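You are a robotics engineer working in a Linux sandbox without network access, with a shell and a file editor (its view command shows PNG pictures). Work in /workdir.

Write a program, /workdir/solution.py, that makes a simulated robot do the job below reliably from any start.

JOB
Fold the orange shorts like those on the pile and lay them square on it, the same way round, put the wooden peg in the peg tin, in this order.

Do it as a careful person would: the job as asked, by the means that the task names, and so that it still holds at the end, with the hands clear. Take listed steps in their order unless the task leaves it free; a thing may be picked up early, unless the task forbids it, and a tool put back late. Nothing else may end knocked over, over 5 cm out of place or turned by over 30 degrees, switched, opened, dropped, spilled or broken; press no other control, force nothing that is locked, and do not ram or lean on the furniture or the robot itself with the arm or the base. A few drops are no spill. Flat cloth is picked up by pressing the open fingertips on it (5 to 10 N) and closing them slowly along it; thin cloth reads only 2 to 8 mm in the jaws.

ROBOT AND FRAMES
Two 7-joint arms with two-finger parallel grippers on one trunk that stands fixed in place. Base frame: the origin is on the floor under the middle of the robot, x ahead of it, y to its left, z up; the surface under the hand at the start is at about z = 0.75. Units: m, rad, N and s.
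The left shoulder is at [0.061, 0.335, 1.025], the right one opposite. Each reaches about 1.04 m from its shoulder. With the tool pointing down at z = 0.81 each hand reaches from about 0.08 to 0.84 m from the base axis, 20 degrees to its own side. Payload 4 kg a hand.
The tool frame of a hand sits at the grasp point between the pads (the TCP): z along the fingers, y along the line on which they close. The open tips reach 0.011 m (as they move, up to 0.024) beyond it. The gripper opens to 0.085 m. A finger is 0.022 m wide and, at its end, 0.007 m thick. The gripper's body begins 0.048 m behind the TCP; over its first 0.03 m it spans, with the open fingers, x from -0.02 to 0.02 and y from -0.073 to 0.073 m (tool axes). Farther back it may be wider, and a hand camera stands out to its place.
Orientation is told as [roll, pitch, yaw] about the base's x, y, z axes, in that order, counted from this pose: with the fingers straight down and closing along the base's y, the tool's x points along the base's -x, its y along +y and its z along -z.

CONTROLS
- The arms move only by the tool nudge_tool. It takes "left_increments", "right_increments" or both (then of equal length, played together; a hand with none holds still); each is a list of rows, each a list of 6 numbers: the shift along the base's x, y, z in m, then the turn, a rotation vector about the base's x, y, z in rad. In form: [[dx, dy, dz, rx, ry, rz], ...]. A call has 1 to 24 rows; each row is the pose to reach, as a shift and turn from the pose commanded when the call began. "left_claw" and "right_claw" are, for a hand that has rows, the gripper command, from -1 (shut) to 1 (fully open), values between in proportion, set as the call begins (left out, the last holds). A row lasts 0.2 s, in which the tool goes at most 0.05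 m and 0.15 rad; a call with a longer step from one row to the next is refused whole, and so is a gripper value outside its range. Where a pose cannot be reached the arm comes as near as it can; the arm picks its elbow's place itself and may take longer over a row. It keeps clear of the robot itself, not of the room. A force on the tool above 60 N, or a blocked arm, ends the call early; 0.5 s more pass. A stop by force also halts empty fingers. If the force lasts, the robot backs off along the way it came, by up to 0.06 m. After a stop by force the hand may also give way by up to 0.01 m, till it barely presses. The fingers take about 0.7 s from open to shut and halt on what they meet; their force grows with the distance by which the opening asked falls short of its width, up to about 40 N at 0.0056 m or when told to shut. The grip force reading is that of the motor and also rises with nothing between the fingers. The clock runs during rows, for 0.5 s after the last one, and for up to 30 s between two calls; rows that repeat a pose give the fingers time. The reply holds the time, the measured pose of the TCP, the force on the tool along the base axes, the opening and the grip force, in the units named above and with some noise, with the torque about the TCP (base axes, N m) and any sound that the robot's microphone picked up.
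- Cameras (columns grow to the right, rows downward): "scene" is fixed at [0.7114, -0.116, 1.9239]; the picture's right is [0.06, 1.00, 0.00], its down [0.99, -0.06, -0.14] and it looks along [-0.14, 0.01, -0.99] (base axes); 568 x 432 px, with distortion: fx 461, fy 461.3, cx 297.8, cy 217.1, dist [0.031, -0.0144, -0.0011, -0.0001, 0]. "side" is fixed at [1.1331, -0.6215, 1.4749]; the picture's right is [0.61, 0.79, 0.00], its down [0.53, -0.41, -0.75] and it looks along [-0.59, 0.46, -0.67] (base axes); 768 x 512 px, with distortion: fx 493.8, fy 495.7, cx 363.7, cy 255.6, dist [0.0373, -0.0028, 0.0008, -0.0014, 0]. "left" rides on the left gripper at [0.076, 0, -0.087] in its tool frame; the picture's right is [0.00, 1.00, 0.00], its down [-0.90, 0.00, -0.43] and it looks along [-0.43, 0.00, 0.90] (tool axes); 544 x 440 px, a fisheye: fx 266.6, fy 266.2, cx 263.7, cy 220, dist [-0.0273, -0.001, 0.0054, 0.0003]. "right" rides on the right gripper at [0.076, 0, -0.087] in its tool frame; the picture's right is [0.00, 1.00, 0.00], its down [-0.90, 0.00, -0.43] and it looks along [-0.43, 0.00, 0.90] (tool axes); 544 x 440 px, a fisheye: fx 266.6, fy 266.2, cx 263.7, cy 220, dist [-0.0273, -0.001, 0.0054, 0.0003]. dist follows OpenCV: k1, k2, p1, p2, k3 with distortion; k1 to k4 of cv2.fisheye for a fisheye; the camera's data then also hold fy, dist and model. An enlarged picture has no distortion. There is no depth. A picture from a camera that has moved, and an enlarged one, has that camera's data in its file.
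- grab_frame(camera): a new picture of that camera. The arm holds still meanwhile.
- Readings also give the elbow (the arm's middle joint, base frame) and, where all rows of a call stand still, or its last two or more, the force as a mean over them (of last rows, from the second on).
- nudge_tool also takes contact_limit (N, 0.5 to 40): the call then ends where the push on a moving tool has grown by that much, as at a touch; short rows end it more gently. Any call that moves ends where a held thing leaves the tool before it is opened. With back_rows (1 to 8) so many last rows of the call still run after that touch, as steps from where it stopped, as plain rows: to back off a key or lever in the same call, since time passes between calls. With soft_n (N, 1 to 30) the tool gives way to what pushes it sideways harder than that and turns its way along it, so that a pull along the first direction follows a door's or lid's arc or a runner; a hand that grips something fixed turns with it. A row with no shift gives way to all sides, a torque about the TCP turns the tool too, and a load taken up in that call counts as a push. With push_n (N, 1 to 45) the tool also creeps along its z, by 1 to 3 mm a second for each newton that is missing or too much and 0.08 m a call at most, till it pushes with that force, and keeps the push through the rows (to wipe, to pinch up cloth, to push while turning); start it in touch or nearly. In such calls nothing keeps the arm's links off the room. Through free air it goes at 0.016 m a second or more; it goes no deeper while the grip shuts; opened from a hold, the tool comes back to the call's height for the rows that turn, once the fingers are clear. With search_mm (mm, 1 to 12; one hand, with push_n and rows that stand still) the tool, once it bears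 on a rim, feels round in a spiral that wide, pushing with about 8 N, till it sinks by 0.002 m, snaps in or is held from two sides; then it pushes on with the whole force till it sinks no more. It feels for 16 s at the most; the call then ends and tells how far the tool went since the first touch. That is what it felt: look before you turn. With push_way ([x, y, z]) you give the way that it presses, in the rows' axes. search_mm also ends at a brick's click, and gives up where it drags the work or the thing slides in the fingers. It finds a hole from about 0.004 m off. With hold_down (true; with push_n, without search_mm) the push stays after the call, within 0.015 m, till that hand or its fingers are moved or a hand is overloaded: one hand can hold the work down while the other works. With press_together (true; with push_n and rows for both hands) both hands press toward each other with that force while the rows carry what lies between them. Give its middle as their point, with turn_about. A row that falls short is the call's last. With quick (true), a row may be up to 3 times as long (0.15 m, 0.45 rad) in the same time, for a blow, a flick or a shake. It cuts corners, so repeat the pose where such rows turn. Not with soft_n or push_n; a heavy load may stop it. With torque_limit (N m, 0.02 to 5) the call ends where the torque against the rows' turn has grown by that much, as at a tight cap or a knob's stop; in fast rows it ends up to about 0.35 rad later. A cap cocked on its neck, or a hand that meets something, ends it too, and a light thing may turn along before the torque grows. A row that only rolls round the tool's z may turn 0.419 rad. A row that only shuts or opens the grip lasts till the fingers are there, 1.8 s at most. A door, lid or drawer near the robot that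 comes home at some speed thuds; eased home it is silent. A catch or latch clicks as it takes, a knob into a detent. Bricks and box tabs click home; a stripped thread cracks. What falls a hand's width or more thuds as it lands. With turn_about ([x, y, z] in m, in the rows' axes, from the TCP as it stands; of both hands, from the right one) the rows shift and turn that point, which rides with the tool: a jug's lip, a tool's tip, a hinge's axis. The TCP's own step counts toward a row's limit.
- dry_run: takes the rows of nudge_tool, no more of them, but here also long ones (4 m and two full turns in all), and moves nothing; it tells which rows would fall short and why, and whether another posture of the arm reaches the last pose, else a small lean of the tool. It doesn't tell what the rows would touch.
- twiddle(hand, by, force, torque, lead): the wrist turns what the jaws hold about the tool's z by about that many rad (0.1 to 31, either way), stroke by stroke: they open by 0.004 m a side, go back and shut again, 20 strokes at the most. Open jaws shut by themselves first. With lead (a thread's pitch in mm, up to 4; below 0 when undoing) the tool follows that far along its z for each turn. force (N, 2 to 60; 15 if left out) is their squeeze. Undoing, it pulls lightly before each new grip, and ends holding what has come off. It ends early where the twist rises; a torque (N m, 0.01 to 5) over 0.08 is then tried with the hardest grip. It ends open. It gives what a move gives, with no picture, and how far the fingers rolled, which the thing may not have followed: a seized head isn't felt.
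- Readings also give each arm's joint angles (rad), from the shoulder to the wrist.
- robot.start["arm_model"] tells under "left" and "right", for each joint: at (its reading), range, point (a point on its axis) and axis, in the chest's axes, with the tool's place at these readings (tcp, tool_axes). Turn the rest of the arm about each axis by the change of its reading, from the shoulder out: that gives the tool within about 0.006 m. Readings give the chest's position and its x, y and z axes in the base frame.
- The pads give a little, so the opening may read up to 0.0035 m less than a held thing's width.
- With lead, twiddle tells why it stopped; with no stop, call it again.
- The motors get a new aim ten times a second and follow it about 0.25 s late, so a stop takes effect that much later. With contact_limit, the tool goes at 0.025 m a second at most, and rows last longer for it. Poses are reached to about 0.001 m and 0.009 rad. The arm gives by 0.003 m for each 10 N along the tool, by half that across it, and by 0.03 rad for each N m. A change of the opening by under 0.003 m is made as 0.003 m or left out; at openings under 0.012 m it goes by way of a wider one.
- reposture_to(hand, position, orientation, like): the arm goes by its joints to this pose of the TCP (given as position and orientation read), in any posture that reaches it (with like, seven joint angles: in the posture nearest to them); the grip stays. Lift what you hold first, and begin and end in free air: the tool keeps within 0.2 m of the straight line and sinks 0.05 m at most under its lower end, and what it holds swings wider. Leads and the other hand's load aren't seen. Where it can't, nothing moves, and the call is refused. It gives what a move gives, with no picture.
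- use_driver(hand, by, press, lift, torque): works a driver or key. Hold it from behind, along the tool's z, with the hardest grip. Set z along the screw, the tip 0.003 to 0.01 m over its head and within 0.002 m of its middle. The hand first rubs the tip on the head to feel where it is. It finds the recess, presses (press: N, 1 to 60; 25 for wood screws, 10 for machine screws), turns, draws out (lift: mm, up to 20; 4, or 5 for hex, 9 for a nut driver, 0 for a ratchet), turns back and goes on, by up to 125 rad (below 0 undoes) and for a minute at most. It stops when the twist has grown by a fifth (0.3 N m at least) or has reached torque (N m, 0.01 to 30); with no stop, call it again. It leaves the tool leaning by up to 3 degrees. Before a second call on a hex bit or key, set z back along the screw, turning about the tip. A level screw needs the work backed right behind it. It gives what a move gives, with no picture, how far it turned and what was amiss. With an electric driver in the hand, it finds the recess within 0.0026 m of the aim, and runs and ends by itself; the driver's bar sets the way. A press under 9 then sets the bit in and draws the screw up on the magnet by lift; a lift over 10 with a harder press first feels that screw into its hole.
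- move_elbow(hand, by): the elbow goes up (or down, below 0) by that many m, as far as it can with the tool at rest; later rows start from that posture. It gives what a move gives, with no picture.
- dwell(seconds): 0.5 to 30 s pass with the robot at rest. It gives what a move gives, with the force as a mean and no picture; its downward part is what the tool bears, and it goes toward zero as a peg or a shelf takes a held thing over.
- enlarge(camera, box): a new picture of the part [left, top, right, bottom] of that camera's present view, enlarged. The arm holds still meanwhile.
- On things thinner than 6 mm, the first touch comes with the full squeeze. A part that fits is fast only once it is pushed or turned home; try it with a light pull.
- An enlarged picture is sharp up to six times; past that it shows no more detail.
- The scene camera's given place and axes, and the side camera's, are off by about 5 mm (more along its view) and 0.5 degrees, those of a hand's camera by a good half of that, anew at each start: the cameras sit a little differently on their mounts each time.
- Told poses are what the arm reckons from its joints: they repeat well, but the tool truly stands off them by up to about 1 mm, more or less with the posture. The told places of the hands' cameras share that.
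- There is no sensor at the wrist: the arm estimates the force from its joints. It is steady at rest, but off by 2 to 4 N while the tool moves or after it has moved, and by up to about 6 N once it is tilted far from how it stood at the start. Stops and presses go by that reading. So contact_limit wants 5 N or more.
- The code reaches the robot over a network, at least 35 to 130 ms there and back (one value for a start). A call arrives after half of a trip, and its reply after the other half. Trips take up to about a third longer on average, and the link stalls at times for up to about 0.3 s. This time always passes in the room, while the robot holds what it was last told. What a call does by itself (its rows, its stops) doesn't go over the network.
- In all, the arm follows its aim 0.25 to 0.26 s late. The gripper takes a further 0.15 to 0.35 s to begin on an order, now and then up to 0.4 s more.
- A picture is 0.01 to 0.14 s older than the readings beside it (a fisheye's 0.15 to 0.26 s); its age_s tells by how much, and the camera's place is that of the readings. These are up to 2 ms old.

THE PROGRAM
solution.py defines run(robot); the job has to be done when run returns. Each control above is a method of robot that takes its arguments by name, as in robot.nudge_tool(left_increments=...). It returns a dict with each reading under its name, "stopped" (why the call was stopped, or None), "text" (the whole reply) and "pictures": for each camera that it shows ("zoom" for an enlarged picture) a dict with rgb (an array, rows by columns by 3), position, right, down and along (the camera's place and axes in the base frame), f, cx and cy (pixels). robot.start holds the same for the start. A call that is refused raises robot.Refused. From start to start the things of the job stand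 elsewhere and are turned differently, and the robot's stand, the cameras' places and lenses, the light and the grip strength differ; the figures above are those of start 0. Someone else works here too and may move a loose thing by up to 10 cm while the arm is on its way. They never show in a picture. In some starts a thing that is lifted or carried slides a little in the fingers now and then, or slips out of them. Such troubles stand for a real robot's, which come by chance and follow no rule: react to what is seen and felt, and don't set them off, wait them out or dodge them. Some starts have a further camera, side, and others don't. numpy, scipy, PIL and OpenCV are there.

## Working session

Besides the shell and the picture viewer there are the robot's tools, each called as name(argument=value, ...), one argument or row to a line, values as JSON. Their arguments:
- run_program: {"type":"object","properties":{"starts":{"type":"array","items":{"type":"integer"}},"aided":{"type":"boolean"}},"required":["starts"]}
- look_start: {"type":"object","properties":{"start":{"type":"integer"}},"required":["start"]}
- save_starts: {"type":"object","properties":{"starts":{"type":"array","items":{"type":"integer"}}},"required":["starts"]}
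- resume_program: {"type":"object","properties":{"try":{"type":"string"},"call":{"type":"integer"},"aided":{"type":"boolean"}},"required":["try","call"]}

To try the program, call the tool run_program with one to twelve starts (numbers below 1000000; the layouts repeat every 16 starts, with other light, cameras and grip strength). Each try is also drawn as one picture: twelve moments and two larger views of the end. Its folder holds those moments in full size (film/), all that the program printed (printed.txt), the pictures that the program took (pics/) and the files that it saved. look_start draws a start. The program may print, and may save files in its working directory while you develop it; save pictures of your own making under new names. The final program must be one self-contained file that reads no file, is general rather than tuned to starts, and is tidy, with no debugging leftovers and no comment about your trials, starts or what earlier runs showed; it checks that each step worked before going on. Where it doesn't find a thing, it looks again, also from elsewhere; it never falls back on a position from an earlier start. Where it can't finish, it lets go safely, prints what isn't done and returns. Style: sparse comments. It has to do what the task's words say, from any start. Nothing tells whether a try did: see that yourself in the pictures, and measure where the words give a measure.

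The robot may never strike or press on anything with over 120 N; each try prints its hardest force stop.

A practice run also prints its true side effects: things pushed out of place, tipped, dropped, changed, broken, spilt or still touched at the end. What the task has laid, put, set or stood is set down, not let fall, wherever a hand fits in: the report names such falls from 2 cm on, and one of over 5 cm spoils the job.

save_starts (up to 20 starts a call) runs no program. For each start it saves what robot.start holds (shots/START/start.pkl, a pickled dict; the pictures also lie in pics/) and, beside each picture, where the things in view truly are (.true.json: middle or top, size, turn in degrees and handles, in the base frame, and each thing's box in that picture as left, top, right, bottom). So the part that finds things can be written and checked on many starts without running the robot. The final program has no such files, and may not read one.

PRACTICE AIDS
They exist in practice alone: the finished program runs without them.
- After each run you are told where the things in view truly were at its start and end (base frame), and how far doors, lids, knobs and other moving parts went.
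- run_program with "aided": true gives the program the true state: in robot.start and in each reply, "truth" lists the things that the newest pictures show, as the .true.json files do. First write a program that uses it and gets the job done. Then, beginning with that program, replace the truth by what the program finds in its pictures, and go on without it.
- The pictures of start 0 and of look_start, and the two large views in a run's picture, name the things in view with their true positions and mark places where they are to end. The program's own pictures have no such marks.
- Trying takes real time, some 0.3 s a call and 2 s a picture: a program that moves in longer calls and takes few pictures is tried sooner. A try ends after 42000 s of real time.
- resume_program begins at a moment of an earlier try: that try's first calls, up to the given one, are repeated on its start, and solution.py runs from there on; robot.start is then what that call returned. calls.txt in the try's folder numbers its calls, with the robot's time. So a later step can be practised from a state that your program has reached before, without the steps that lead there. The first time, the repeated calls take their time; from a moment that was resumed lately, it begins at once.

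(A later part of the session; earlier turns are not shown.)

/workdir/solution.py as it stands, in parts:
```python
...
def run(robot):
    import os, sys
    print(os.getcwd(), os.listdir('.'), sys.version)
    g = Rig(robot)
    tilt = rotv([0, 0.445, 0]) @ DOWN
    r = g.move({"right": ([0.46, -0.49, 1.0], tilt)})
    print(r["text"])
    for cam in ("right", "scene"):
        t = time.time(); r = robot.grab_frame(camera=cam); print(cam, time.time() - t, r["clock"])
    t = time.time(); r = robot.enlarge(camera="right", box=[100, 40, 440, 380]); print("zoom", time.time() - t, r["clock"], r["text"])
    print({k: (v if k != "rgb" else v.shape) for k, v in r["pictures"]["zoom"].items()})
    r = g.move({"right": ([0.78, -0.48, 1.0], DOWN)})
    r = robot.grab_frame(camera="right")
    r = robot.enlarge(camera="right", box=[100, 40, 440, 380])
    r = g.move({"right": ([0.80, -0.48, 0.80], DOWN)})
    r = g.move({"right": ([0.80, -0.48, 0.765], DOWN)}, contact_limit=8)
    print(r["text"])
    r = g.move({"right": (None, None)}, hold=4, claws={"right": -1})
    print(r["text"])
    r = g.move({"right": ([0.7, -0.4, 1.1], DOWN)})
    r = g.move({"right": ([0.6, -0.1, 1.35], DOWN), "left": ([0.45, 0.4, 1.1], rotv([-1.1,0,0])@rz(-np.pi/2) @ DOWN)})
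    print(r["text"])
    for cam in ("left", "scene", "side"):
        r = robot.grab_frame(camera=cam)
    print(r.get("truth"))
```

run_program(
  starts=[0],
  aided=true,
)

```text
start 0: the program crashed; ended at 3 s after 2 calls; force stops 0; side effects: none; picture: runs/003_start0/film.png
truly, at the start (base frame, m): orange walking shorts middle [0.82, -0.479, 0.778], its own corners (two of the hem, then the upper outer ends) [[0.859, -0.497, 0.751], [0.842, -0.406, 0.751], [0.854, -0.391, 0.794], [0.89, -0.514, 0.76]], the middle of its top edge [0.82, -0.395, 0.801], 22% lying open; wooden peg middle [0.573, 0.29, 0.755], turned 28.0 degrees; peg tin top [0.43, 0.338, 0.754], turned 90.0 degrees; folded shorts middle [0.483, -0.472, 0.774], turned -93.0 degrees; folded shorts middle [0.463, -0.481, 0.758], turned -95.0 degrees; peg tin middle [0.43, 0.338, 0.765], turned 90.0 degrees
truly, at the end (base frame, m): orange walking shorts middle [0.82, -0.479, 0.778], its own corners (two of the hem, then the upper outer ends) [[0.859, -0.497, 0.751], [0.842, -0.406, 0.751], [0.854, -0.391, 0.794], [0.89, -0.514, 0.76]], the middle of its top edge [0.82, -0.395, 0.801], 22% lying open; wooden peg middle [0.573, 0.29, 0.755], turned 28.0 degrees; peg tin top [0.43, 0.338, 0.754], turned 90.0 degrees; folded shorts middle [0.483, -0.472, 0.774], turned -93.0 degrees; folded shorts middle [0.463, -0.481, 0.758], turned -95.0 degrees; peg tin middle [0.43, 0.338, 0.765], turned 90.0 degrees
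/workdir/runs/003_start0 ['.link', 'solution.py', 'printed.txt', 'pics'] 3.13.15 (main, Aug  5 2026, 12:25:43) [GCC 15.3.0]
nudge 6 real 1.6 clock 2.5 None []
clock: 2.5
left_position: [0.4363, 0.145, 1.094]
left_orientation: [0.0, 0.0, 0.0]
left_ft_force: [0.5, -0.9, 0.5]
left_ft_torque: [0.07, 0.04, 0.07]
left_gripper_width: 0.0851
left_grip_force: 0.1
left_joint angles: [0.096, 0.295, -0.501, 1.393, 0.141, 1.489, 2.553]
left_elbow: [0.1792, 0.325, 1.428]
right_position: [0.4607, -0.489, 1.0001]
right_orientation: [-0.004, 0.449, 0.0]
right_ft_force: [-1.0, 0.0, -0.7]
right_ft_torque: [0.05, -0.21, 0.12]
right_gripper_width: 0.0851
right_grip_force: 0.1
right_joint angles: [-0.723, 0.838, -0.981, 1.162, 0.606, 1.901, 2.983]
right_elbow: [0.2859, -0.54, 1.31]
right joints allow a turn about the tool's z of: [6.283, -0.175]
chest position: [0.0001, -0.0001, 1.0248]
chest axes: [[1.0, 0.0, 0.0], [0.0, 1.0, 0.0], [0.0, 0.0, 1.0]]
Traceback (most recent call last):
  File "solution.py", line 74, in run
    t = time.time(); r = robot.grab_frame(camera=cam); print(cam, time.time() - t, r["clock"])
                                                                                   ~^^^^^^^^^
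KeyError: 'clock'
```

```bash
cd /workdir; ls runs runs/*
```

```text
runs:
002_start9
003_start0

runs/002_start9:
pics

runs/003_start0:
calls.txt
film
film.png
pics
printed.txt
solution.py
```

```bash
cd /workdir; sed -i 's/print(cam, time.time() - t, r\["clock"\])/print(cam, time.time() - t, r["text"], list(r))/; s/print("zoom", time.time() - t, r\["clock"\], r\["text"\])/print("zoom", time.time() - t, r["text"])/' solution.py
```

```text
(no output)
```

run_program(
  starts=[0],
  aided=true,
)

```text
start 0: the program ran to its end; ended at 17 s after 15 calls; force stops 0; side effects: none; picture: runs/004_start0/film.png
truly, at the start (base frame, m): orange walking shorts middle [0.82, -0.479, 0.778], its own corners (two of the hem, then the upper outer ends) [[0.859, -0.497, 0.751], [0.842, -0.406, 0.751], [0.854, -0.391, 0.794], [0.89, -0.514, 0.76]], the middle of its top edge [0.82, -0.395, 0.801], 22% lying open; wooden peg middle [0.573, 0.29, 0.755], turned 28.0 degrees; peg tin top [0.43, 0.338, 0.754], turned 90.0 degrees; folded shorts middle [0.483, -0.472, 0.774], turned -93.0 degrees; folded shorts middle [0.463, -0.481, 0.758], turned -95.0 degrees; peg tin middle [0.43, 0.338, 0.765], turned 90.0 degrees
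truly, at the end (base frame, m): orange walking shorts middle [0.82, -0.479, 0.778], its own corners (two of the hem, then the upper outer ends) [[0.859, -0.497, 0.751], [0.842, -0.406, 0.751], [0.854, -0.391, 0.794], [0.89, -0.514, 0.76]], the middle of its top edge [0.82, -0.395, 0.801], 22% lying open; wooden peg middle [0.573, 0.29, 0.755], turned 28.0 degrees; peg tin top [0.43, 0.338, 0.754], turned 90.0 degrees; peg tin middle [0.43, 0.338, 0.765], turned 90.0 degrees; folded shorts middle [0.483, -0.472, 0.774], turned -93.0 degrees; folded shorts middle [0.463, -0.481, 0.758], turned -95.0 degrees
right_grip_force: 28.3
right_joint angles: [-0.564, 1.398, -1.283, 0.84, 1.208, 1.66, 2.901]
right_elbow: [0.404, -0.559, 1.1029]
right joints allow a turn about the tool's z of: [6.283, -0.175]
chest position: [0.0001, -0.0001, 1.0248]
chest axes: [[1.0, 0.0, 0.0], [0.0, 1.0, 0.0], [0.0, 0.0, 1.0]]
stopped in row 1 (right hand): the held thing left the tool; the commanded pose is now the measured one
nudge 8 real 2.9 clock 14.2 None []
nudge 14 real 3.8 clock 16.9 None []
clock: 16.9
left_position: [0.4405, 0.2359, 1.0969]
left_orientation: [-0.223, -0.37, -0.468]
left_ft_force: [0.5, 1.7, -1.4]
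left_ft_torque: [-0.42, 0.2, -0.08]
left_gripper_width: 0.0851
left_grip_force: 0.1
left_joint angles: [-1.208, 0.559, -1.787, 1.742, 0.368, 1.143, 3.054]
left_elbow: [0.1251, 0.5379, 1.3849]
right_position: [0.6617, -0.3273, 1.1183]
right_orientation: [0.002, 0.023, -0.004]
right_ft_force: [-0.3, 0.7, 0.9]
right_ft_torque: [-0.03, 0.06, -0.11]
right_gripper_width: 0.0
right_grip_force: 28.9
right_joint angles: [-0.054, 0.913, -0.543, 0.223, 0.471, 2.056, 3.063]
right_elbow: [0.3899, -0.354, 1.285]
right hand out of reach, approached as far as the arm can: row 5 (row 5: joint 6, 7 at its end (1 is at the shoulder); short by 0.029 m and 0.0 rad)
left joints allow a turn about the tool's z of: [0.873, -6.283]
right joints allow a turn about the tool's z of: [6.109, 0.0]
chest position: [-0.0, -0.0001, 1.0248]
chest axes: [[1.0, 0.0, 0.0001], [0.0, 1.0, 0.0], [-0.0001, 0.0, 1.0]]
[{'name': 'orange walking shorts', 'centre': [0.82, -0.479, 0.778], 'corners': [[0.929, -0.594, 0.782], [0.872, -0.32, 0.774], [0.768, -0.307, 0.792], [0.778, -0.581, 0.767]], 'top_z': 0.838, 'own_corners': [[0.859, -0.497, 0.751], [0.842, -0.406, 0.751], [0.854, -0.391, 0.794], [0.89, -0.514, 0.76]], 'lies_open': 0.22, 'neck': [0.82, -0.395, 0.801]}, {'name': 'wooden peg', 'centre': [0.573, 0.29, 0.755], 'size': [0.072, 0.018, 0.01], 'yaw': 28.0, 'tilt': 0, 'foot_top_z': [0.75, 0.76]}, {'name': 'peg tin', 'top': [0.43, 0.338, 0.754], 'size': [0.094, 0.069], 'yaw': 90.0}, {'name': 'peg tin', 'centre': [0.43, 0.338, 0.765], 'size': [0.1, 0.075, 0.03], 'yaw': 90.0, 'tilt': 0, 'foot_top_z': [0.75, 0.78]}, {'name': 'folded shorts', 'centre': [0.483, -0.472, 0.774], 'size': [0.317, 0.278, 0.016], 'yaw': -93.0, 'tilt': 0, 'foot_top_z': [0.766, 0.782]}, {'name': 'folded shorts', 'centre': [0.463, -0.481,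 0.758], 'size': [0.317, 0.278, 0.016], 'yaw': -95.0, 'tilt': 0, 'foot_top_z': [0.747, 0.768]}]
```

```bash
cd /workdir; ls runs/004*/*; cat runs/004*/printed.txt | head -30; cat runs/004*/calls.txt
```

```text
runs/004_start0/calls.txt
runs/004_start0/film.png
runs/004_start0/printed.txt
runs/004_start0/solution.py

runs/004_start0/film:
00_0s.png
01_0s.png
02_3s.png
03_3s.png
04_9s.png
05_9s.png
06_14s.png
07_14s.png
08_17s.png
09_17s.png
10_17s.png
11_17s.png

runs/004_start0/pics:
000_left.json
000_left.png
000_right.json
000_right.png
000_scene.json
000_scene.png
000_side.json
000_side.png
002_right.json
002_right.png
003_scene.json
003_scene.png
004_zoom.json
004_zoom.png
006_right.json
006_right.png
007_zoom.json
007_zoom.png
015_left.json
015_left.png
016_scene.json
016_scene.png
017_side.json
017_side.png
/workdir/runs/004_start0 ['.link', 'solution.py', 'printed.txt', 'pics'] 3.13.15 (main, Aug  5 2026, 12:25:43) [GCC 15.3.0]
nudge 6 real 1.8 clock 2.5 None []
clock: 2.5
left_position: [0.4363, 0.145, 1.094]
left_orientation: [0.0, 0.0, 0.0]
left_ft_force: [0.5, -0.9, 0.5]
left_ft_torque: [0.07, 0.04, 0.07]
left_gripper_width: 0.0851
left_grip_force: 0.1
left_joint angles: [0.096, 0.295, -0.501, 1.393, 0.141, 1.489, 2.553]
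left_elbow: [0.1792, 0.325, 1.428]
right_position: [0.4607, -0.489, 1.0001]
right_orientation: [-0.004, 0.449, 0.0]
right_ft_force: [-1.0, 0.0, -0.7]
right_ft_torque: [0.05, -0.21, 0.12]
right_gripper_width: 0.0851
right_grip_force: 0.1
right_joint angles: [-0.723, 0.838, -0.981, 1.162, 0.606, 1.901, 2.983]
right_elbow: [0.2859, -0.54, 1.31]
right joints allow a turn about the tool's z of: [6.283, -0.175]
chest position: [0.0001, -0.0001, 1.0248]
chest axes: [[1.0, 0.0, 0.0], [0.0, 1.0, 0.0], [0.0, 0.0, 1.0]]
right 0.9901614189147949 taken ['stopped', 'text', 'taken', 'truth', 'pictures']
scene 0.6837348937988281 taken ['stopped', 'text', 'taken', 'truth', 'pictures']
zoom 0.8610122203826904 1.06 times; it has an f, cx and cy of its own
{'position': array([ 0.4294, -0.488 ,  1.1106]), 'right': array([-0.002 ,  1.    , -0.0041]), 'down': array([ 1.    ,  0.002 , -0.0016]), 'along': array([-0.0016, -0.0041, -1.    ]), 'f': 283.2, 'cx': 256.7, 'cy': 295.5, 'age_s': 0.203, 'rgb': (544, 544, 3)}
nudge 8 real 1.9 clock 5.5 None []
nudge 5 real 1.1 clock 7.2 None []
nudge 1 real 1.4 clock 9.1 None []
clock: 9.1
1 2.5 s nudge_tool
2 2.6 s grab_frame
3 2.7 s grab_frame
4 2.7 s enlarge
5 5.5 s nudge_tool
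6 5.5 s grab_frame
7 5.6 s enlarge
8 7.2 s nudge_tool
9 9.1 s nudge_tool
10 11.5 s nudge_tool
11 14.2 s nudge_tool
12 16.9 s nudge_tool
13 16.9 s grab_frame
14 17.0 s grab_frame
15 17.0 s grab_frame
```

View /workdir/runs/004_start0/film.png

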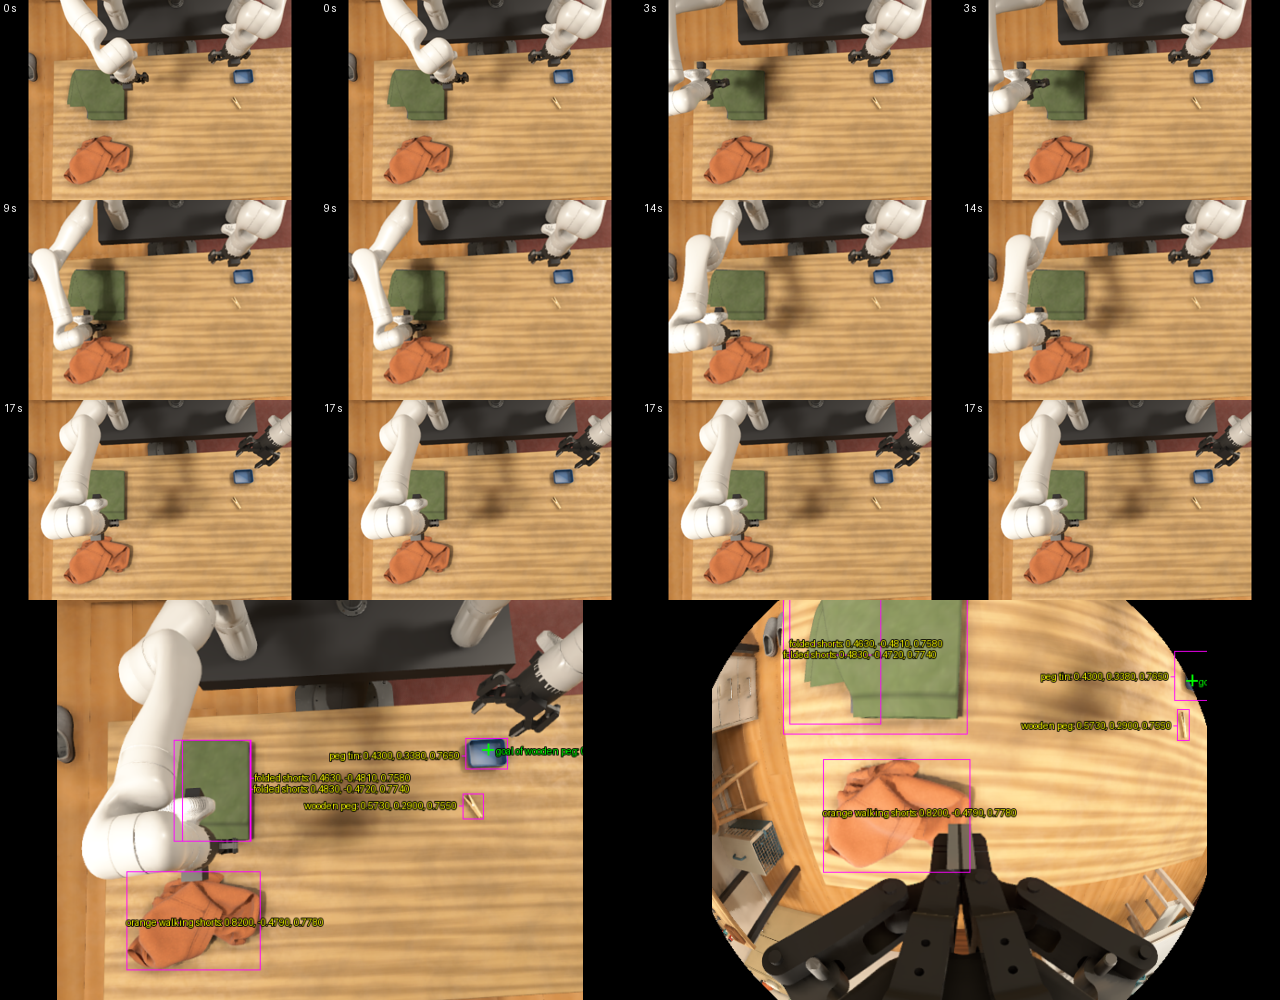

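View /workdir/runs/004_start0/pics/004_zoom.png

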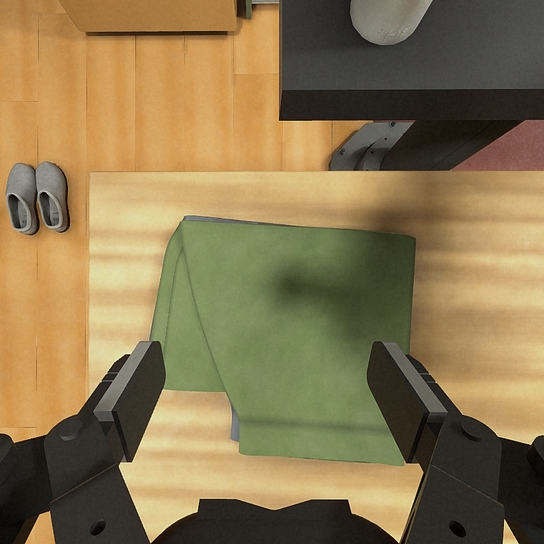

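View /workdir/runs/004_start0/pics/007_zoom.png

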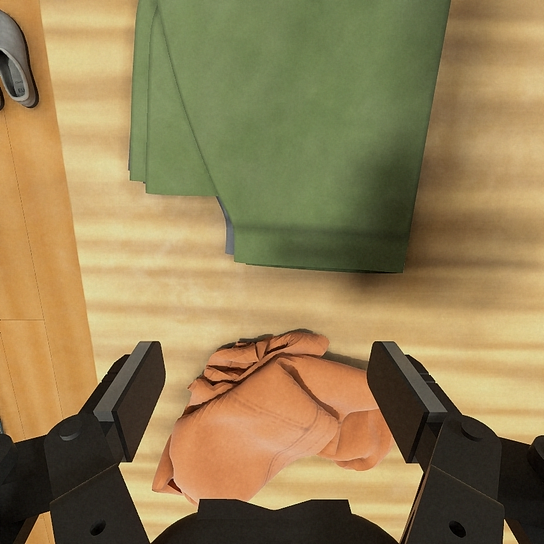

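```bash
cd /workdir; sed -n 28,75p runs/004*/printed.txt | grep -v -e ^left -e ^chest
```

```text
nudge 5 real 1.1 clock 7.2 None []
nudge 1 real 1.4 clock 9.1 None []
clock: 9.1
right_position: [0.6486, -0.4843, 0.7643]
right_orientation: [-0.002, 0.203, -0.002]
right_ft_force: [-1.0, 0.0, -0.1]
right_ft_torque: [0.15, 0.0, 0.11]
right_gripper_width: 0.0851
right_grip_force: 0.0
right_joint angles: [-0.559, 1.419, -1.281, 0.829, 1.216, 1.663, 2.908]
right_elbow: [0.4071, -0.5579, 1.094]
right joints allow a turn about the tool's z of: [6.283, -0.175]
nudge 5 real 2.3 clock 11.5 stopped in row 1 (right hand): the held thing left the tool; the commanded pose is now the measured one []
clock: 11.5
right_position: [0.651, -0.4853, 0.7757]
right_orientation: [-0.005, 0.186, -0.007]
right_ft_force: [-1.1, 0.1, 1.2]
right_mean force: [-0.46, 1.0, 9.34]
right_ft_torque: [0.13, -0.09, 0.07]
right_gripper_width: 0.0
right_grip_force: 28.3
right_joint angles: [-0.564, 1.398, -1.283, 0.84, 1.208, 1.66, 2.901]
right_elbow: [0.404, -0.559, 1.1029]
right joints allow a turn about the tool's z of: [6.283, -0.175]
stopped in row 1 (right hand): the held thing left the tool; the commanded pose is now the measured one
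nudge 8 real 2.9 clock 14.2 None []
nudge 14 real 3.8 clock 16.9 None []
```

```bash
cd /workdir && cat > dev/kin.py <<'EOF'
import numpy as np, pickle
s=pickle.load(open('/workdir/shots/0/start.pkl','rb'))
from scipy.spatial.transform import Rotation as Rot
def fk(m,q):
    R=np.eye(3);t=np.zeros(3);pts=[];axs=[]
    for p,a,d in zip(np.array(m['point']),np.array(m['axis']),np.array(q)-m['at']):
        pts.append(R@p+t);axs.append(R@a)
        r=Rot.from_rotvec(a/np.linalg.norm(a)*d).as_matrix()
        t=R@(p-r@p)+t;R=R@r
    return R@np.array(m['tcp'])+t,R@np.array(m['tool_axes']).T,np.array(pts),np.array(axs)
np.set_printoptions(precision=4,suppress=True)
for h in('left','right'):
    print(*fk(s['arm_model'][h],np.zeros(7)),sep='\n')
for i in range(16):
    s=pickle.load(open(f'/workdir/shots/{i}/start.pkl','rb'))
    print(i,s['left_joint angles'],s['right_joint angles'])
EOF
python3 dev/kin.py; python3 -c "
import json
for f in ['002_right','004_zoom','007_zoom']: print(open('/workdir/runs/004_start0/pics/'+f+'.json').read())"
```

```text
[0.06   0.3287 1.0446]
[[-1.     -0.      0.    ]
 [ 0.     -1.      0.0002]
 [ 0.      0.0002  1.    ]]
[[ 0.06    0.33   -0.1284]
 [ 0.06    0.3354 -0.    ]
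 [ 0.06    0.3418  0.2104]
 [ 0.06    0.3354  0.4207]
 [ 0.06    0.329   0.6291]
 [ 0.06    0.3288  0.7351]
 [ 0.06    0.3287  0.9025]]
[[ 0.      0.     -1.    ]
 [ 0.      1.      0.    ]
 [-0.     -0.      1.    ]
 [ 0.0001  1.     -0.0001]
 [ 0.0001  0.0001  1.    ]
 [ 0.0001  1.     -0.0001]
 [ 0.      0.0002  1.    ]]
[ 0.0601 -0.3286  1.0446]
[[-1.     -0.0001  0.0002]
 [ 0.0001 -1.      0.    ]
 [ 0.0002  0.      1.    ]]
[[ 0.06   -0.33   -0.1284]
 [ 0.06   -0.3354  0.    ]
 [ 0.06   -0.3417  0.2104]
 [ 0.06   -0.3354  0.4207]
 [ 0.06   -0.329   0.6291]
 [ 0.06   -0.3288  0.7351]
 [ 0.0601 -0.3286  0.9026]]
[[ 0.      0.      1.    ]
 [-0.      1.      0.    ]
 [-0.0001  0.     -1.    ]
 [ 0.0001  1.      0.    ]
 [-0.0001 -0.0001 -1.    ]
 [ 0.0001  1.     -0.    ]
 [-0.0002 -0.     -1.    ]]
0 [0.094, 0.295, -0.501, 1.393, 0.141, 1.489, 2.553] [-0.469, 0.548, -1.133, 1.461, 0.496, 1.443, 2.473]
1 [-0.19, 0.168, 0.494, 1.578, -0.08, 1.415, -2.45] [0.904, 0.492, 0.014, 1.382, -0.007, 1.265, 2.253]
2 [-0.077, 0.265, -0.639, 1.477, 0.159, 1.452, 2.578] [-0.688, 0.504, -1.326, 1.415, 0.49, 1.592, 2.546]
3 [-0.646, 0.461, -1.236, 1.374, 0.435, 1.604, 2.602] [-0.105, 0.328, -0.75, 1.487, 0.225, 1.412, 2.485]
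4 [-0.281, 0.424, 0.513, 1.312, -0.206, 1.457, -2.361] [0.853, 0.361, 0.058, 1.267, -0.019, 1.513, 2.342]
5 [-0.742, 0.485, -1.258, 1.58, 0.464, 1.419, 2.587] [-0.141, 0.316, -0.798, 1.419, 0.225, 1.497, 2.494]
6 [-0.272, 0.162, -0.688, 1.539, 0.103, 1.477, 2.723] [0.248, 0.428, -0.478, 1.407, 0.197, 1.354, 2.41]
7 [0.529, 0.41, 1.312, 1.379, -0.398, 1.646, -2.412] [0.806, 0.648, 0.007, 0.979, -0.003, 1.517, 2.339]
8 [-0.766, 0.476, -1.354, 1.421, 0.464, 1.604, 2.597] [0.7, 0.26, -0.042, 1.36, 0.01, 1.524, 2.398]
9 [0.658, 0.492, 1.499, 1.566, -0.49, 1.541, -2.292] [0.689, 0.326, -0.105, 1.487, 0.035, 1.33, 2.344]
10 [-0.731, 0.562, -1.719, 1.503, 0.562, 1.709, 2.211] [-0.042, 0.353, -0.721, 1.459, 0.232, 1.417, 2.457]
11 [0.112, 0.583, -0.571, 1.225, 0.305, 1.419, 2.489] [0.431, 0.476, 0.99, 1.546, -0.405, 1.339, -2.541]
12 [-0.052, 0.532, -0.691, 1.312, 0.335, 1.412, 2.52] [-0.634, 0.347, -1.299, 1.564, 0.335, 1.484, 2.463]
13 [-0.187, 0.515, -0.829, 1.332, 0.375, 1.452, 2.524] [-0.661, 0.567, -1.307, 1.541, 0.548, 1.456, 2.471]
14 [0.093, 0.335, -0.532, 1.485, 0.171, 1.368, 2.506] [-0.686, 0.578, -1.312, 1.593, 0.565, 1.41, 2.463]
15 [0.112, 0.346, -0.518, 1.499, 0.173, 1.344, 2.498] [-0.749, 0.618, -1.466, 1.543, 0.614, 1.532, 2.421]
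{"position": [0.4295, -0.488, 1.1104], "right": [-0.0021, 1.0, -0.0041], "down": [1.0, 0.0021, -0.0019], "along": [-0.0019, -0.004, -1.0], "f": 266.6, "cx": 263.7, "cy": 220.0, "fy": 266.2, "dist": [-0.0273, -0.001, 0.0054, 0.0003], "model": "fisheye", "age_s": 0.186}
{"position": [0.4294, -0.488, 1.1106], "right": [-0.002, 1.0, -0.0041], "down": [1.0, 0.002, -0.0016], "along": [-0.0016, -0.0041, -1.0], "f": 283.2, "cx": 256.7, "cy": 295.5, "age_s": 0.203}
{"position": [0.5718, -0.4835, 1.0988], "right": [0.0015, 1.0, -0.0019], "down": [0.9704, -0.001, 0.2415], "along": [0.2415, -0.0022, -0.9704], "f": 283.2, "cx": 256.7, "cy": 295.5, "age_s": 0.182}
```

```bash
cd /workdir && cat > dev/base.py <<'EOF'
import time
import numpy as np
import cv2
from scipy.spatial.transform import Rotation as Rot

DOWN = np.diag([-1.0, 1.0, -1.0])
HANDS = ("left", "right")
SIDE = {"left": 1.0, "right": -1.0}
OTHER = {"left": "right", "right": "left"}
TABLE = 0.75
UPPER, FORE, PALM = 0.4207, 0.3144, 0.3095
LIMIT = np.array([3.054, 2.199, 3.054, 2.53, 3.054, 2.042, 3.054])
VERBOSE = True


def rotv(v):
    return Rot.from_rotvec(v).as_matrix()


def rz(a):
    return rotv([0, 0, a])


def unit(v):
    v = np.asarray(v, float)
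    return v / max(np.linalg.norm(v), 1e-9)


def tool(yaw, lean=(0, 0)):
    """Fingers down, turned by yaw, then leant so that they point along lean (rad)."""
    return rotv([lean[1], -lean[0], 0]) @ rz(yaw) @ DOWN


def zyz(m):
    return (np.arctan2(m[:, 1, 2], m[:, 0, 2]), np.arccos(np.clip(m[:, 2, 2], -1, 1)),
            np.arctan2(m[:, 2, 1], -m[:, 2, 0]))


def wrap(a):
    return (a + np.pi) % (2 * np.pi) - np.pi


def posture(hand, p, r):
    s = SIDE[hand]
    w = np.asarray(p) - PALM * r[:, 2] - np.array([0.06, 0.33 * s, 1.025])
    d = np.linalg.norm(w)
    slack = (UPPER + FORE - 0.008 - d) * 8
    d = min(d, UPPER + FORE - 0.002)
    u = unit(w)
    q4 = np.arccos(np.clip((d * d - UPPER ** 2 - FORE ** 2) / (2 * UPPER * FORE), -1, 1))
    a = np.arccos(np.clip((d * d + UPPER ** 2 - FORE ** 2) / (2 * UPPER * d), -1, 1))
    up = unit(np.array([-0.3, 0, 1]) - u * (u @ [-0.3, 0, 1]))
    psi = np.linspace(-1.2, 1.2, 25)
    e = np.cos(psi)[:, None] * up + np.sin(psi)[:, None] * np.cross(u, up)
    z = np.cos(a) * u + np.sin(a) * e
    y = np.cross(e, u)
    upper = np.stack([np.cross(y, z), y, z], 2)
    a1, q2, a3 = zyz(upper)
    a5, q6, a7 = zyz((upper @ rotv([0, q4, 0])).transpose(0, 2, 1) @ r @ np.diag([-1.0, -1, 1]))
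    q = np.stack([-s * a1, q2, s * a3, q4 + 0 * q2, s * a5, q6, s * a7], 1)
    flip = q.copy()
    flip[:, 4], flip[:, 5], flip[:, 6] = wrap(q[:, 4] + np.pi), -q6, wrap(q[:, 6] + np.pi)
    q = np.where((np.abs(q[:, 4]) > 2.2)[:, None], flip, q)
    room = np.minimum((LIMIT - np.abs(q)).min(1), slack)
    k = np.argmax(np.minimum(room, 0.4) - 0.1 * psi ** 2)
    return room[k], q[k]


class Cam:
    def __init__(self, pic):
        self.rgb = np.asarray(pic["rgb"])
        self.p = np.array(pic["position"], float)
        self.r = np.array([pic["right"], pic["down"], pic["along"]], float)
        self.f = np.array([pic["f"], pic.get("fy", pic["f"])], float)
        self.c = np.array([pic["cx"], pic["cy"]], float)
        self.fisheye = pic.get("model") == "fisheye"
        self.k = np.array(pic.get("dist", np.zeros(5)), float)

    def project(self, pts):
        v = (np.asarray(pts, float) - self.p) @ self.r.T
        k = self.k
        if self.fisheye:
            rho = np.hypot(v[..., 0], v[..., 1]) + 1e-12
            t = np.arctan2(rho, v[..., 2])
            t2 = t * t
            td = t * (1 + t2 * (k[0] + t2 * (k[1] + t2 * (k[2] + t2 * k[3]))))
            xy = v[..., :2] * (np.where(t < 1.5, td, 50) / rho)[..., None]
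        else:
            xy = v[..., :2] / np.maximum(v[..., 2:], 1e-3)
            x, y = xy[..., 0], xy[..., 1]
            r2 = np.minimum(x * x + y * y, 2.0)
            g = 1 + r2 * (k[0] + r2 * (k[1] + r2 * k[4]))
            xy = np.stack([x * g + 2 * k[2] * x * y + k[3] * (r2 + 2 * x * x),
                           y * g + k[2] * (r2 + 2 * y * y) + 2 * k[3] * x * y], -1)
        return xy * self.f + self.c


def ortho(cam, x0, x1, y0, y1, res, z=TABLE):
    xs, ys = np.meshgrid(np.arange(x0, x1, res), np.arange(y0, y1, res), indexing="ij")
    uv = cam.project(np.stack([xs, ys, 0 * xs + z], -1)).astype(np.float32)
    return cv2.remap(cam.rgb, uv[..., 0], uv[..., 1], cv2.INTER_LINEAR)


class Rig:
    def __init__(self, robot):
        self.robot = robot
        self.last = robot.start

    def pos(self, h):
        return np.array(self.last[h + "_position"], float)

    def rot(self, h):
        return Rot.from_euler("xyz", self.last[h + "_orientation"]).as_matrix() @ DOWN

    def width(self, h):
        return self.last[h + "_gripper_width"]

    def note(self, what, t):
        if VERBOSE:
            extra = [l for l in self.last["text"].split("\n") if not l.startswith(("clock", "left_", "right_", "chest")) and "joints allow" not in l]
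            print("%s real %.1f clock %.1f" % (what, time.time() - t, self.last["clock"]),
                  *["%s %s w%.1f F%s" % (h[0], self.last[h + "_position"], 1000 * self.width(h), self.last[h + "_ft_force"]) for h in HANDS], extra, flush=True)

    def play(self, paths, claws=None, **kw):
        n = len(next(iter(paths.values())))
        for i in range(0, n, 24):
            args = dict(kw)
            for h, path in paths.items():
                p0, r0 = self.pos(h), self.rot(h)
                args[h + "_increments"] = [
                    [float(v) for v in np.r_[p - p0, Rot.from_matrix(r @ r0.T).as_rotvec()]]
                    for p, r in path[i:i + 24]]
                if claws and h in claws and i == 0:
                    args[h + "_claw"] = float(claws[h])
            t = time.time()
            self.last = self.robot.nudge_tool(**args)
            self.note("nudge %d" % n, t)
            if self.last["stopped"]:
                break
        return self.last

    def route(self, ways, speed=0.045, hold=0, turn=0.135):
        now = {h: (self.pos(h), self.rot(h)) for h in ways}
        paths = {h: [] for h in ways}
        for k in range(len(next(iter(ways.values())))):
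            legs, n = {}, 1
            for h in ways:
                p, r = ways[h][k]
                p = now[h][0] if p is None else np.array(p, float)
                r = now[h][1] if r is None else r
                w = Rot.from_matrix(r @ now[h][1].T).as_rotvec()
                legs[h] = p, r, w
                n = max(n, int(np.ceil(np.linalg.norm(p - now[h][0]) / speed)), int(np.ceil(np.linalg.norm(w) / turn)))
            for h, (p, r, w) in legs.items():
                paths[h] += [(now[h][0] + t * (p - now[h][0]), rotv(t * w) @ now[h][1]) for t in np.arange(1, n + 1) / n]
                now[h] = p, r
        return {h: path + [now[h]] * hold for h, path in paths.items()}

    def move(self, goals, speed=0.045, claws=None, hold=0, **kw):
        ways = {h: g if isinstance(g, list) else [g] for h, g in goals.items()}
        return self.play(self.route(ways, speed, hold), claws, **kw)

    def repose(self, h, p, r):
        t = time.time()
        room, q = posture(h, p, r)
        self.last = self.robot.reposture_to(hand=h, position=[float(v) for v in p], orientation=[float(v) for v in Rot.from_matrix(r @ DOWN).as_euler("xyz")], like=[float(v) for v in q])
        self.note("repose %.2f %s %s" % (room, q.round(2), self.last[h + "_joint angles"]), t)

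    def shot(self, name):
        r = self.robot.grab_frame(camera=name)
        self.truth = r.get("truth")
        return Cam(r["pictures"][name])

    def show(self):
        for t in self.truth or []:
            if "own_corners" in t:
                print("TRUTH", t["own_corners"], "neck", t["neck"], "open", t["lies_open"], "top", t["top_z"])
EOF
cat > dev/t1.py <<'EOF'
import sys; sys.path.insert(0,'/workdir/dev')
from base import *
import pickle
np.set_printoptions(precision=2,suppress=True,linewidth=200)
s=pickle.load(open('/workdir/shots/0/start.pkl','rb'))
for h in HANDS: print(posture(h,s[h+'_position'],DOWN), s[h+'_joint angles'])
for p,lean in [((0.6,0,1.55),(1.57,0)),((0.6,0,1.55),(1.2,0.5)),((0.6,0,1.45),(1.0,0.4)),((0.5,0,1.25),(0.3,0)),((0.82,-0.48,0.78),(0.3,0)),((0.7,0,0.77),(0,0)),((0.9,0,0.77),(0.6,0.25)),((0.3,0,0.77),(0,0)),((0.3,-0.4,0.77),(0,0))]:
    print(p,lean,[round(posture('right',p,tool(y,lean))[0],2) for y in np.arange(8)*np.pi/4], posture('right',p,tool(np.pi,lean))[1])
EOF
python3 dev/t1.py
cat > solution.py <<'EOF'
import sys; sys.path.insert(0,'/workdir/dev')
from base import *

def pinch(g,h,p,r,open_=0.05,force=7):
    p=np.array(p,float)
    g.move({h:(p-0.06*r[:,2],r)},claws={h:open_/0.0425-1})
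    g.move({h:(p-0.03*r[:,2],r)})
    g.move({h:(p-0.012*r[:,2],r)},contact_limit=force)
    g.move({h:(None,None)},hold=6,claws={h:-1},push_n=force)

def run(robot):
    g = Rig(robot)
    g.repose("right",[0.45,-0.1,1.1],tool(np.pi))
    g.repose("left",[0.35,0.55,1.1],tool(np.pi/2,(0.3,-0.9)))
    g.shot("right"); g.show()
    g.move({"right":([0.47,0,0.9],tool(np.pi))})
    pinch(g,"right",[0.47,0,0.76],tool(np.pi),0.07)
    g.shot("right"); g.shot("side")
    g.move({"right":([0.55,0,1.1],tool(np.pi))})
    g.shot("left"); g.shot("side"); g.show()
    g.move({"right":([0.6,0,1.5],tool(np.pi,(1.2,0.5)))})
    g.shot("left"); g.shot("side"); g.shot("scene"); g.show()
    g.move({"right":[([0.75,0,1.35],tool(np.pi,(1.0,0.4))),([0.35,0,0.85],tool(np.pi))]})
    g.shot("left"); g.shot("side"); g.shot("scene"); g.show()
EOF
```

```text
(np.float64(0.41176401828152853), array([ 0.33,  0.26, -0.17,  1.41,  0.04,  1.48,  2.64])) [0.094, 0.295, -0.501, 1.393, 0.141, 1.489, 2.553]
(np.float64(0.460398780236968), array([-0.39,  0.44, -0.92,  1.48,  0.35,  1.39,  2.59])) [-0.469, 0.548, -1.133, 1.461, 0.496, 1.443, 2.473]
(0.6, 0, 1.55) (1.57, 0) [np.float64(0.52), np.float64(0.4), np.float64(0.46), np.float64(0.52), np.float64(0.52), np.float64(0.52), np.float64(0.52), np.float64(0.52)] [ 1.36  0.31  0.68  0.91  0.99  0.87 -1.02]
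(0.6, 0, 1.55) (1.2, 0.5) [np.float64(0.24), np.float64(0.24), np.float64(0.24), np.float64(0.24), np.float64(0.24), np.float64(0.24), np.float64(0.24), np.float64(0.24)] [ 0.98  0.25  0.54  0.65  0.02  0.97 -0.55]
(0.6, 0, 1.45) (1.0, 0.4) [np.float64(0.38), np.float64(0.38), np.float64(0.38), np.float64(0.38), np.float64(0.38), np.float64(0.38), np.float64(0.38), np.float64(0.38)] [ 1.    0.26  0.55  0.79  0.01  1.06 -0.54]
(0.5, 0, 1.25) (0.3, 0) [np.float64(0.15), np.float64(0.15), np.float64(0.15), np.float64(0.15), np.float64(0.15), np.float64(0.15), np.float64(0.15), np.float64(0.15)] [ 0.87  0.52  0.33  0.55  0.01  1.85 -0.6 ]
(0.82, -0.48, 0.78) (0.3, 0) [np.float64(0.32), np.float64(0.32), np.float64(0.32), np.float64(0.32), np.float64(0.32), np.float64(0.32), np.float64(0.32), np.float64(0.32)] [-0.24  1.19 -0.07  0.74 -0.    0.93  0.23]
(0.7, 0, 0.77) (0, 0) [np.float64(0.04), np.float64(0.04), np.float64(0.04), np.float64(0.04), np.float64(0.04), np.float64(0.04), np.float64(0.04), np.float64(0.04)] [ 0.5   1.33  0.14  0.38 -0.14  1.43 -0.45]
(0.9, 0, 0.77) (0.6, 0.25) [np.float64(0.09), np.float64(0.09), np.float64(0.09), np.float64(0.09), np.float64(0.09), np.float64(0.09), np.float64(0.09), np.float64(0.09)] [ 0.39  1.38  0.11  0.47 -0.17  0.64 -0.31]
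(0.3, 0, 0.77) (0, 0) [np.float64(0.42), np.float64(0.46), np.float64(0.55), np.float64(0.55), np.float64(0.55), np.float64(0.55), np.float64(0.55), np.float64(0.55)] [ 1.2   0.69  0.37  1.98 -0.46  0.54 -0.51]
(0.3, -0.4, 0.77) (0, 0) [np.float64(0.04), np.float64(0.04), np.float64(0.04), np.float64(0.04), np.float64(0.04), np.float64(0.04), np.float64(0.04), np.float64(0.04)] [-0.4   0.52 -0.16  2.49  0.53  0.16 -0.25]
```

run_program(
  starts=[6],
  aided=true,
)

```text
start 6: the program ran to its end; ended at 32 s after 21 calls; force stops 0; side effects: walk shorts is still touched; picture: runs/005_start6/film.png
truly, at the start (base frame, m): orange walking shorts middle [0.537, -0.124, 0.782], its own corners (two of the hem, then the upper outer ends) [[0.592, -0.144, 0.751], [0.575, -0.015, 0.751], [0.457, -0.003, 0.752], [0.441, -0.154, 0.753]], the middle of its top edge [0.512, -0.047, 0.752], 18% lying open; wooden peg middle [0.587, 0.269, 0.755], turned -84.0 degrees; peg tin top [0.45, 0.227, 0.754], turned -80.0 degrees; peg tin middle [0.45, 0.227, 0.765], turned -80.0 degrees
truly, at the end (base frame, m): orange walking shorts middle [0.61, 0.021, 0.771], its own corners (two of the hem, then the upper outer ends) [[0.875, -0.018, 0.752], [0.401, 0.064, 0.798], [0.537, 0.001, 0.751], [0.708, 0.1, 0.753]], the middle of its top edge [0.697, 0.073, 0.764], 34% lying open; wooden peg middle [0.587, 0.269, 0.755], turned -84.0 degrees; peg tin top [0.45, 0.227, 0.754], turned -80.0 degrees; peg tin middle [0.45, 0.227, 0.765], turned -80.0 degrees
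repose 0.50 [ 0.77  0.35  0.37  1.28 -0.12  1.54 -0.42] [0.742, 0.335, 0.319, 1.286, -0.105, 1.534, -0.436] real 7.5 clock 9.0 l [0.4035, 0.2204, 1.1022] w85.2 F[-0.4, 0.7, 0.8] r [0.4499, -0.1001, 1.1003] w85.2 F[1.9, -1.0, -1.3] []
repose 0.36 [-1.76  0.81 -1.25  1.4  -0.16  1.68  2.11] [-1.737, 0.838, -1.23, 1.379, -0.145, 1.679, 2.115] real 4.4 clock 13.5 l [0.3497, 0.55, 1.1001] w85.2 F[0.3, -1.6, 0.5] r [0.4498, -0.1001, 1.1004] w85.2 F[1.4, -1.2, -1.1] []
TRUTH [[0.592, -0.144, 0.751], [0.575, -0.015, 0.751], [0.457, -0.003, 0.752], [0.441, -0.154, 0.753]] neck [0.512, -0.047, 0.752] open 0.18 top 0.859
nudge 5 real 1.4 clock 15.3 l [0.35, 0.5498, 1.1] w85.2 F[0.5, -1.2, 0.7] r [0.4704, 0.0003, 0.8988] w85.2 F[0.7, -0.7, -0.7] []
nudge 2 real 2.5 clock 16.4 l [0.3499, 0.5498, 1.1] w85.2 F[0.2, -0.9, 0.6] r [0.4706, 0.0003, 0.8211] w70.4 F[1.4, -0.5, 0.5] []
nudge 1 real 5.7 clock 17.3 l [0.35, 0.5498, 1.1] w85.2 F[0.3, -0.5, 0.1] r [0.4688, -0.0007, 0.7894] w70.4 F[1.1, -0.5, 0.5] []
nudge 1 real 13.4 clock 18.6 l [0.3499, 0.5498, 1.1] w85.2 F[0.2, -0.3, 0.1] r [0.4706, 0.0005, 0.7746] w70.8 F[1.1, -2.1, 4.8] []
nudge 7 real 36.8 clock 21.4 l [0.3499, 0.5498, 1.1] w85.2 F[0.2, -0.5, 0.4] r [0.4711, 0.0006, 0.7823] w6.8 F[1.4, -1.6, 6.7] []
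nudge 8 real 24.4 clock 24.0 l [0.35, 0.5497, 1.1] w85.2 F[-0.1, -1.3, 0.1] r [0.5491, -0.0015, 1.0957] w4.4 F[1.2, -1.2, -1.8] []
TRUTH [[0.592, -0.144, 0.751], [0.574, 0.056, 1.022], [0.45, 0.055, 0.755], [0.44, -0.152, 0.753]] neck [0.522, -0.029, 0.752] open 0.21 top 1.094
nudge 10 real 21.0 clock 26.9 l [0.3502, 0.55, 1.0998] w85.2 F[0.5, -0.9, 0.6] r [0.6003, 0.0008, 1.4992] w4.4 F[1.4, -0.7, -3.1] []
TRUTH [[0.633, -0.053, 0.898], [0.666, 0.042, 1.473], [0.628, 0.077, 1.151], [0.577, 0.066, 0.944]] neck [0.708, 0.035, 1.067] open 0.12 top 1.525
nudge 20 real 38.6 clock 31.9 l [0.3501, 0.55, 1.0999] w85.2 F[0.2, -1.5, 0.7] r [0.3492, 0.0001, 0.8501] w4.0 F[1.8, -0.1, -1.0] []
TRUTH [[0.875, -0.018, 0.752], [0.401, 0.064, 0.798], [0.537, 0.001, 0.751], [0.708, 0.1, 0.753]] neck [0.697, 0.073, 0.764] open 0.34 top 0.848
```

View /workdir/runs/005_start6/film.png

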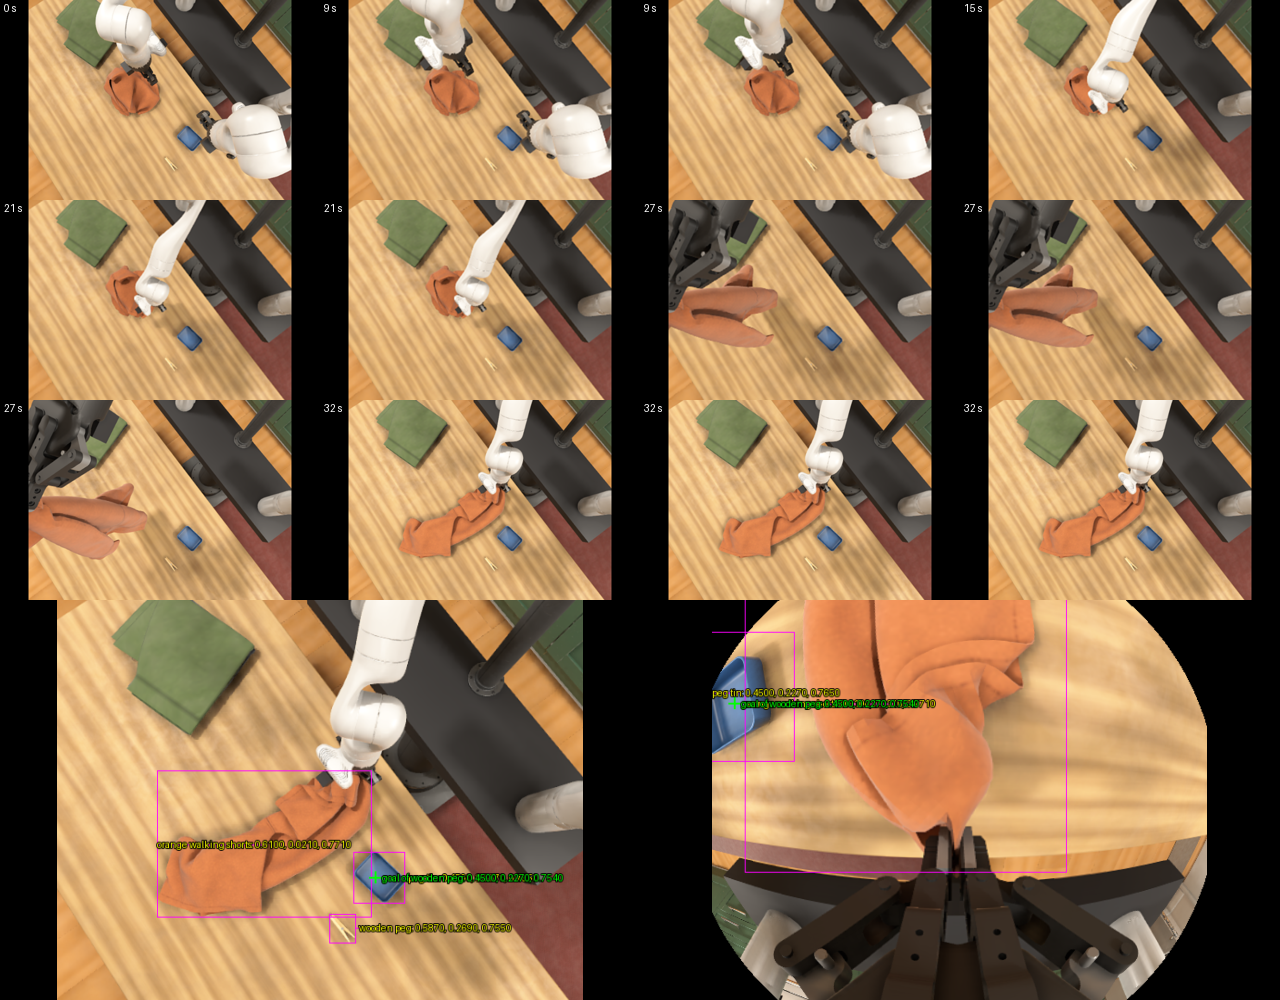

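```bash
cd /workdir; ls runs/005_start6/pics; cat > dev/sheet.py <<'EOF'
import sys,glob,os
from PIL import Image,ImageDraw
def sheet(files,out,cols=3,w=620):
    ims=[]
    for f in files:
        im=Image.open(f).convert('RGB'); s=w/im.width
        im=im.resize((w,int(im.height*s)),Image.LANCZOS); ImageDraw.Draw(im).text((3,3),'/'.join(f.split('/')[-3:]).replace('runs/','').replace('/pics',''),fill=(0,255,255)); ims.append(im)
    h=max(i.height for i in ims); rows=(len(ims)+cols-1)//cols
    W=Image.new('RGB',(w*cols,h*rows))
    for j,im in enumerate(ims): W.paste(im,((j%cols)*w,(j//cols)*h))
    W.save(out)
if __name__=='__main__':
    sheet(sys.argv[3:],'/tmp/s.png',int(sys.argv[1]),int(sys.argv[2]))
EOF
python3 dev/sheet.py 3 600 $(ls runs/005_start6/pics/*.png | grep -v 000_)
```

```text
000_left.json
000_left.png
000_right.json
000_right.png
000_scene.json
000_scene.png
000_side.json
000_side.png
004_right.json
004_right.png
012_right.json
012_right.png
013_side.json
013_side.png
015_left.json
015_left.png
016_side.json
016_side.png
019_left.json
019_left.png
020_side.json
020_side.png
021_scene.json
021_scene.png
023_left.json
023_left.png
024_side.json
024_side.png
025_scene.json
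025_scene.png
```

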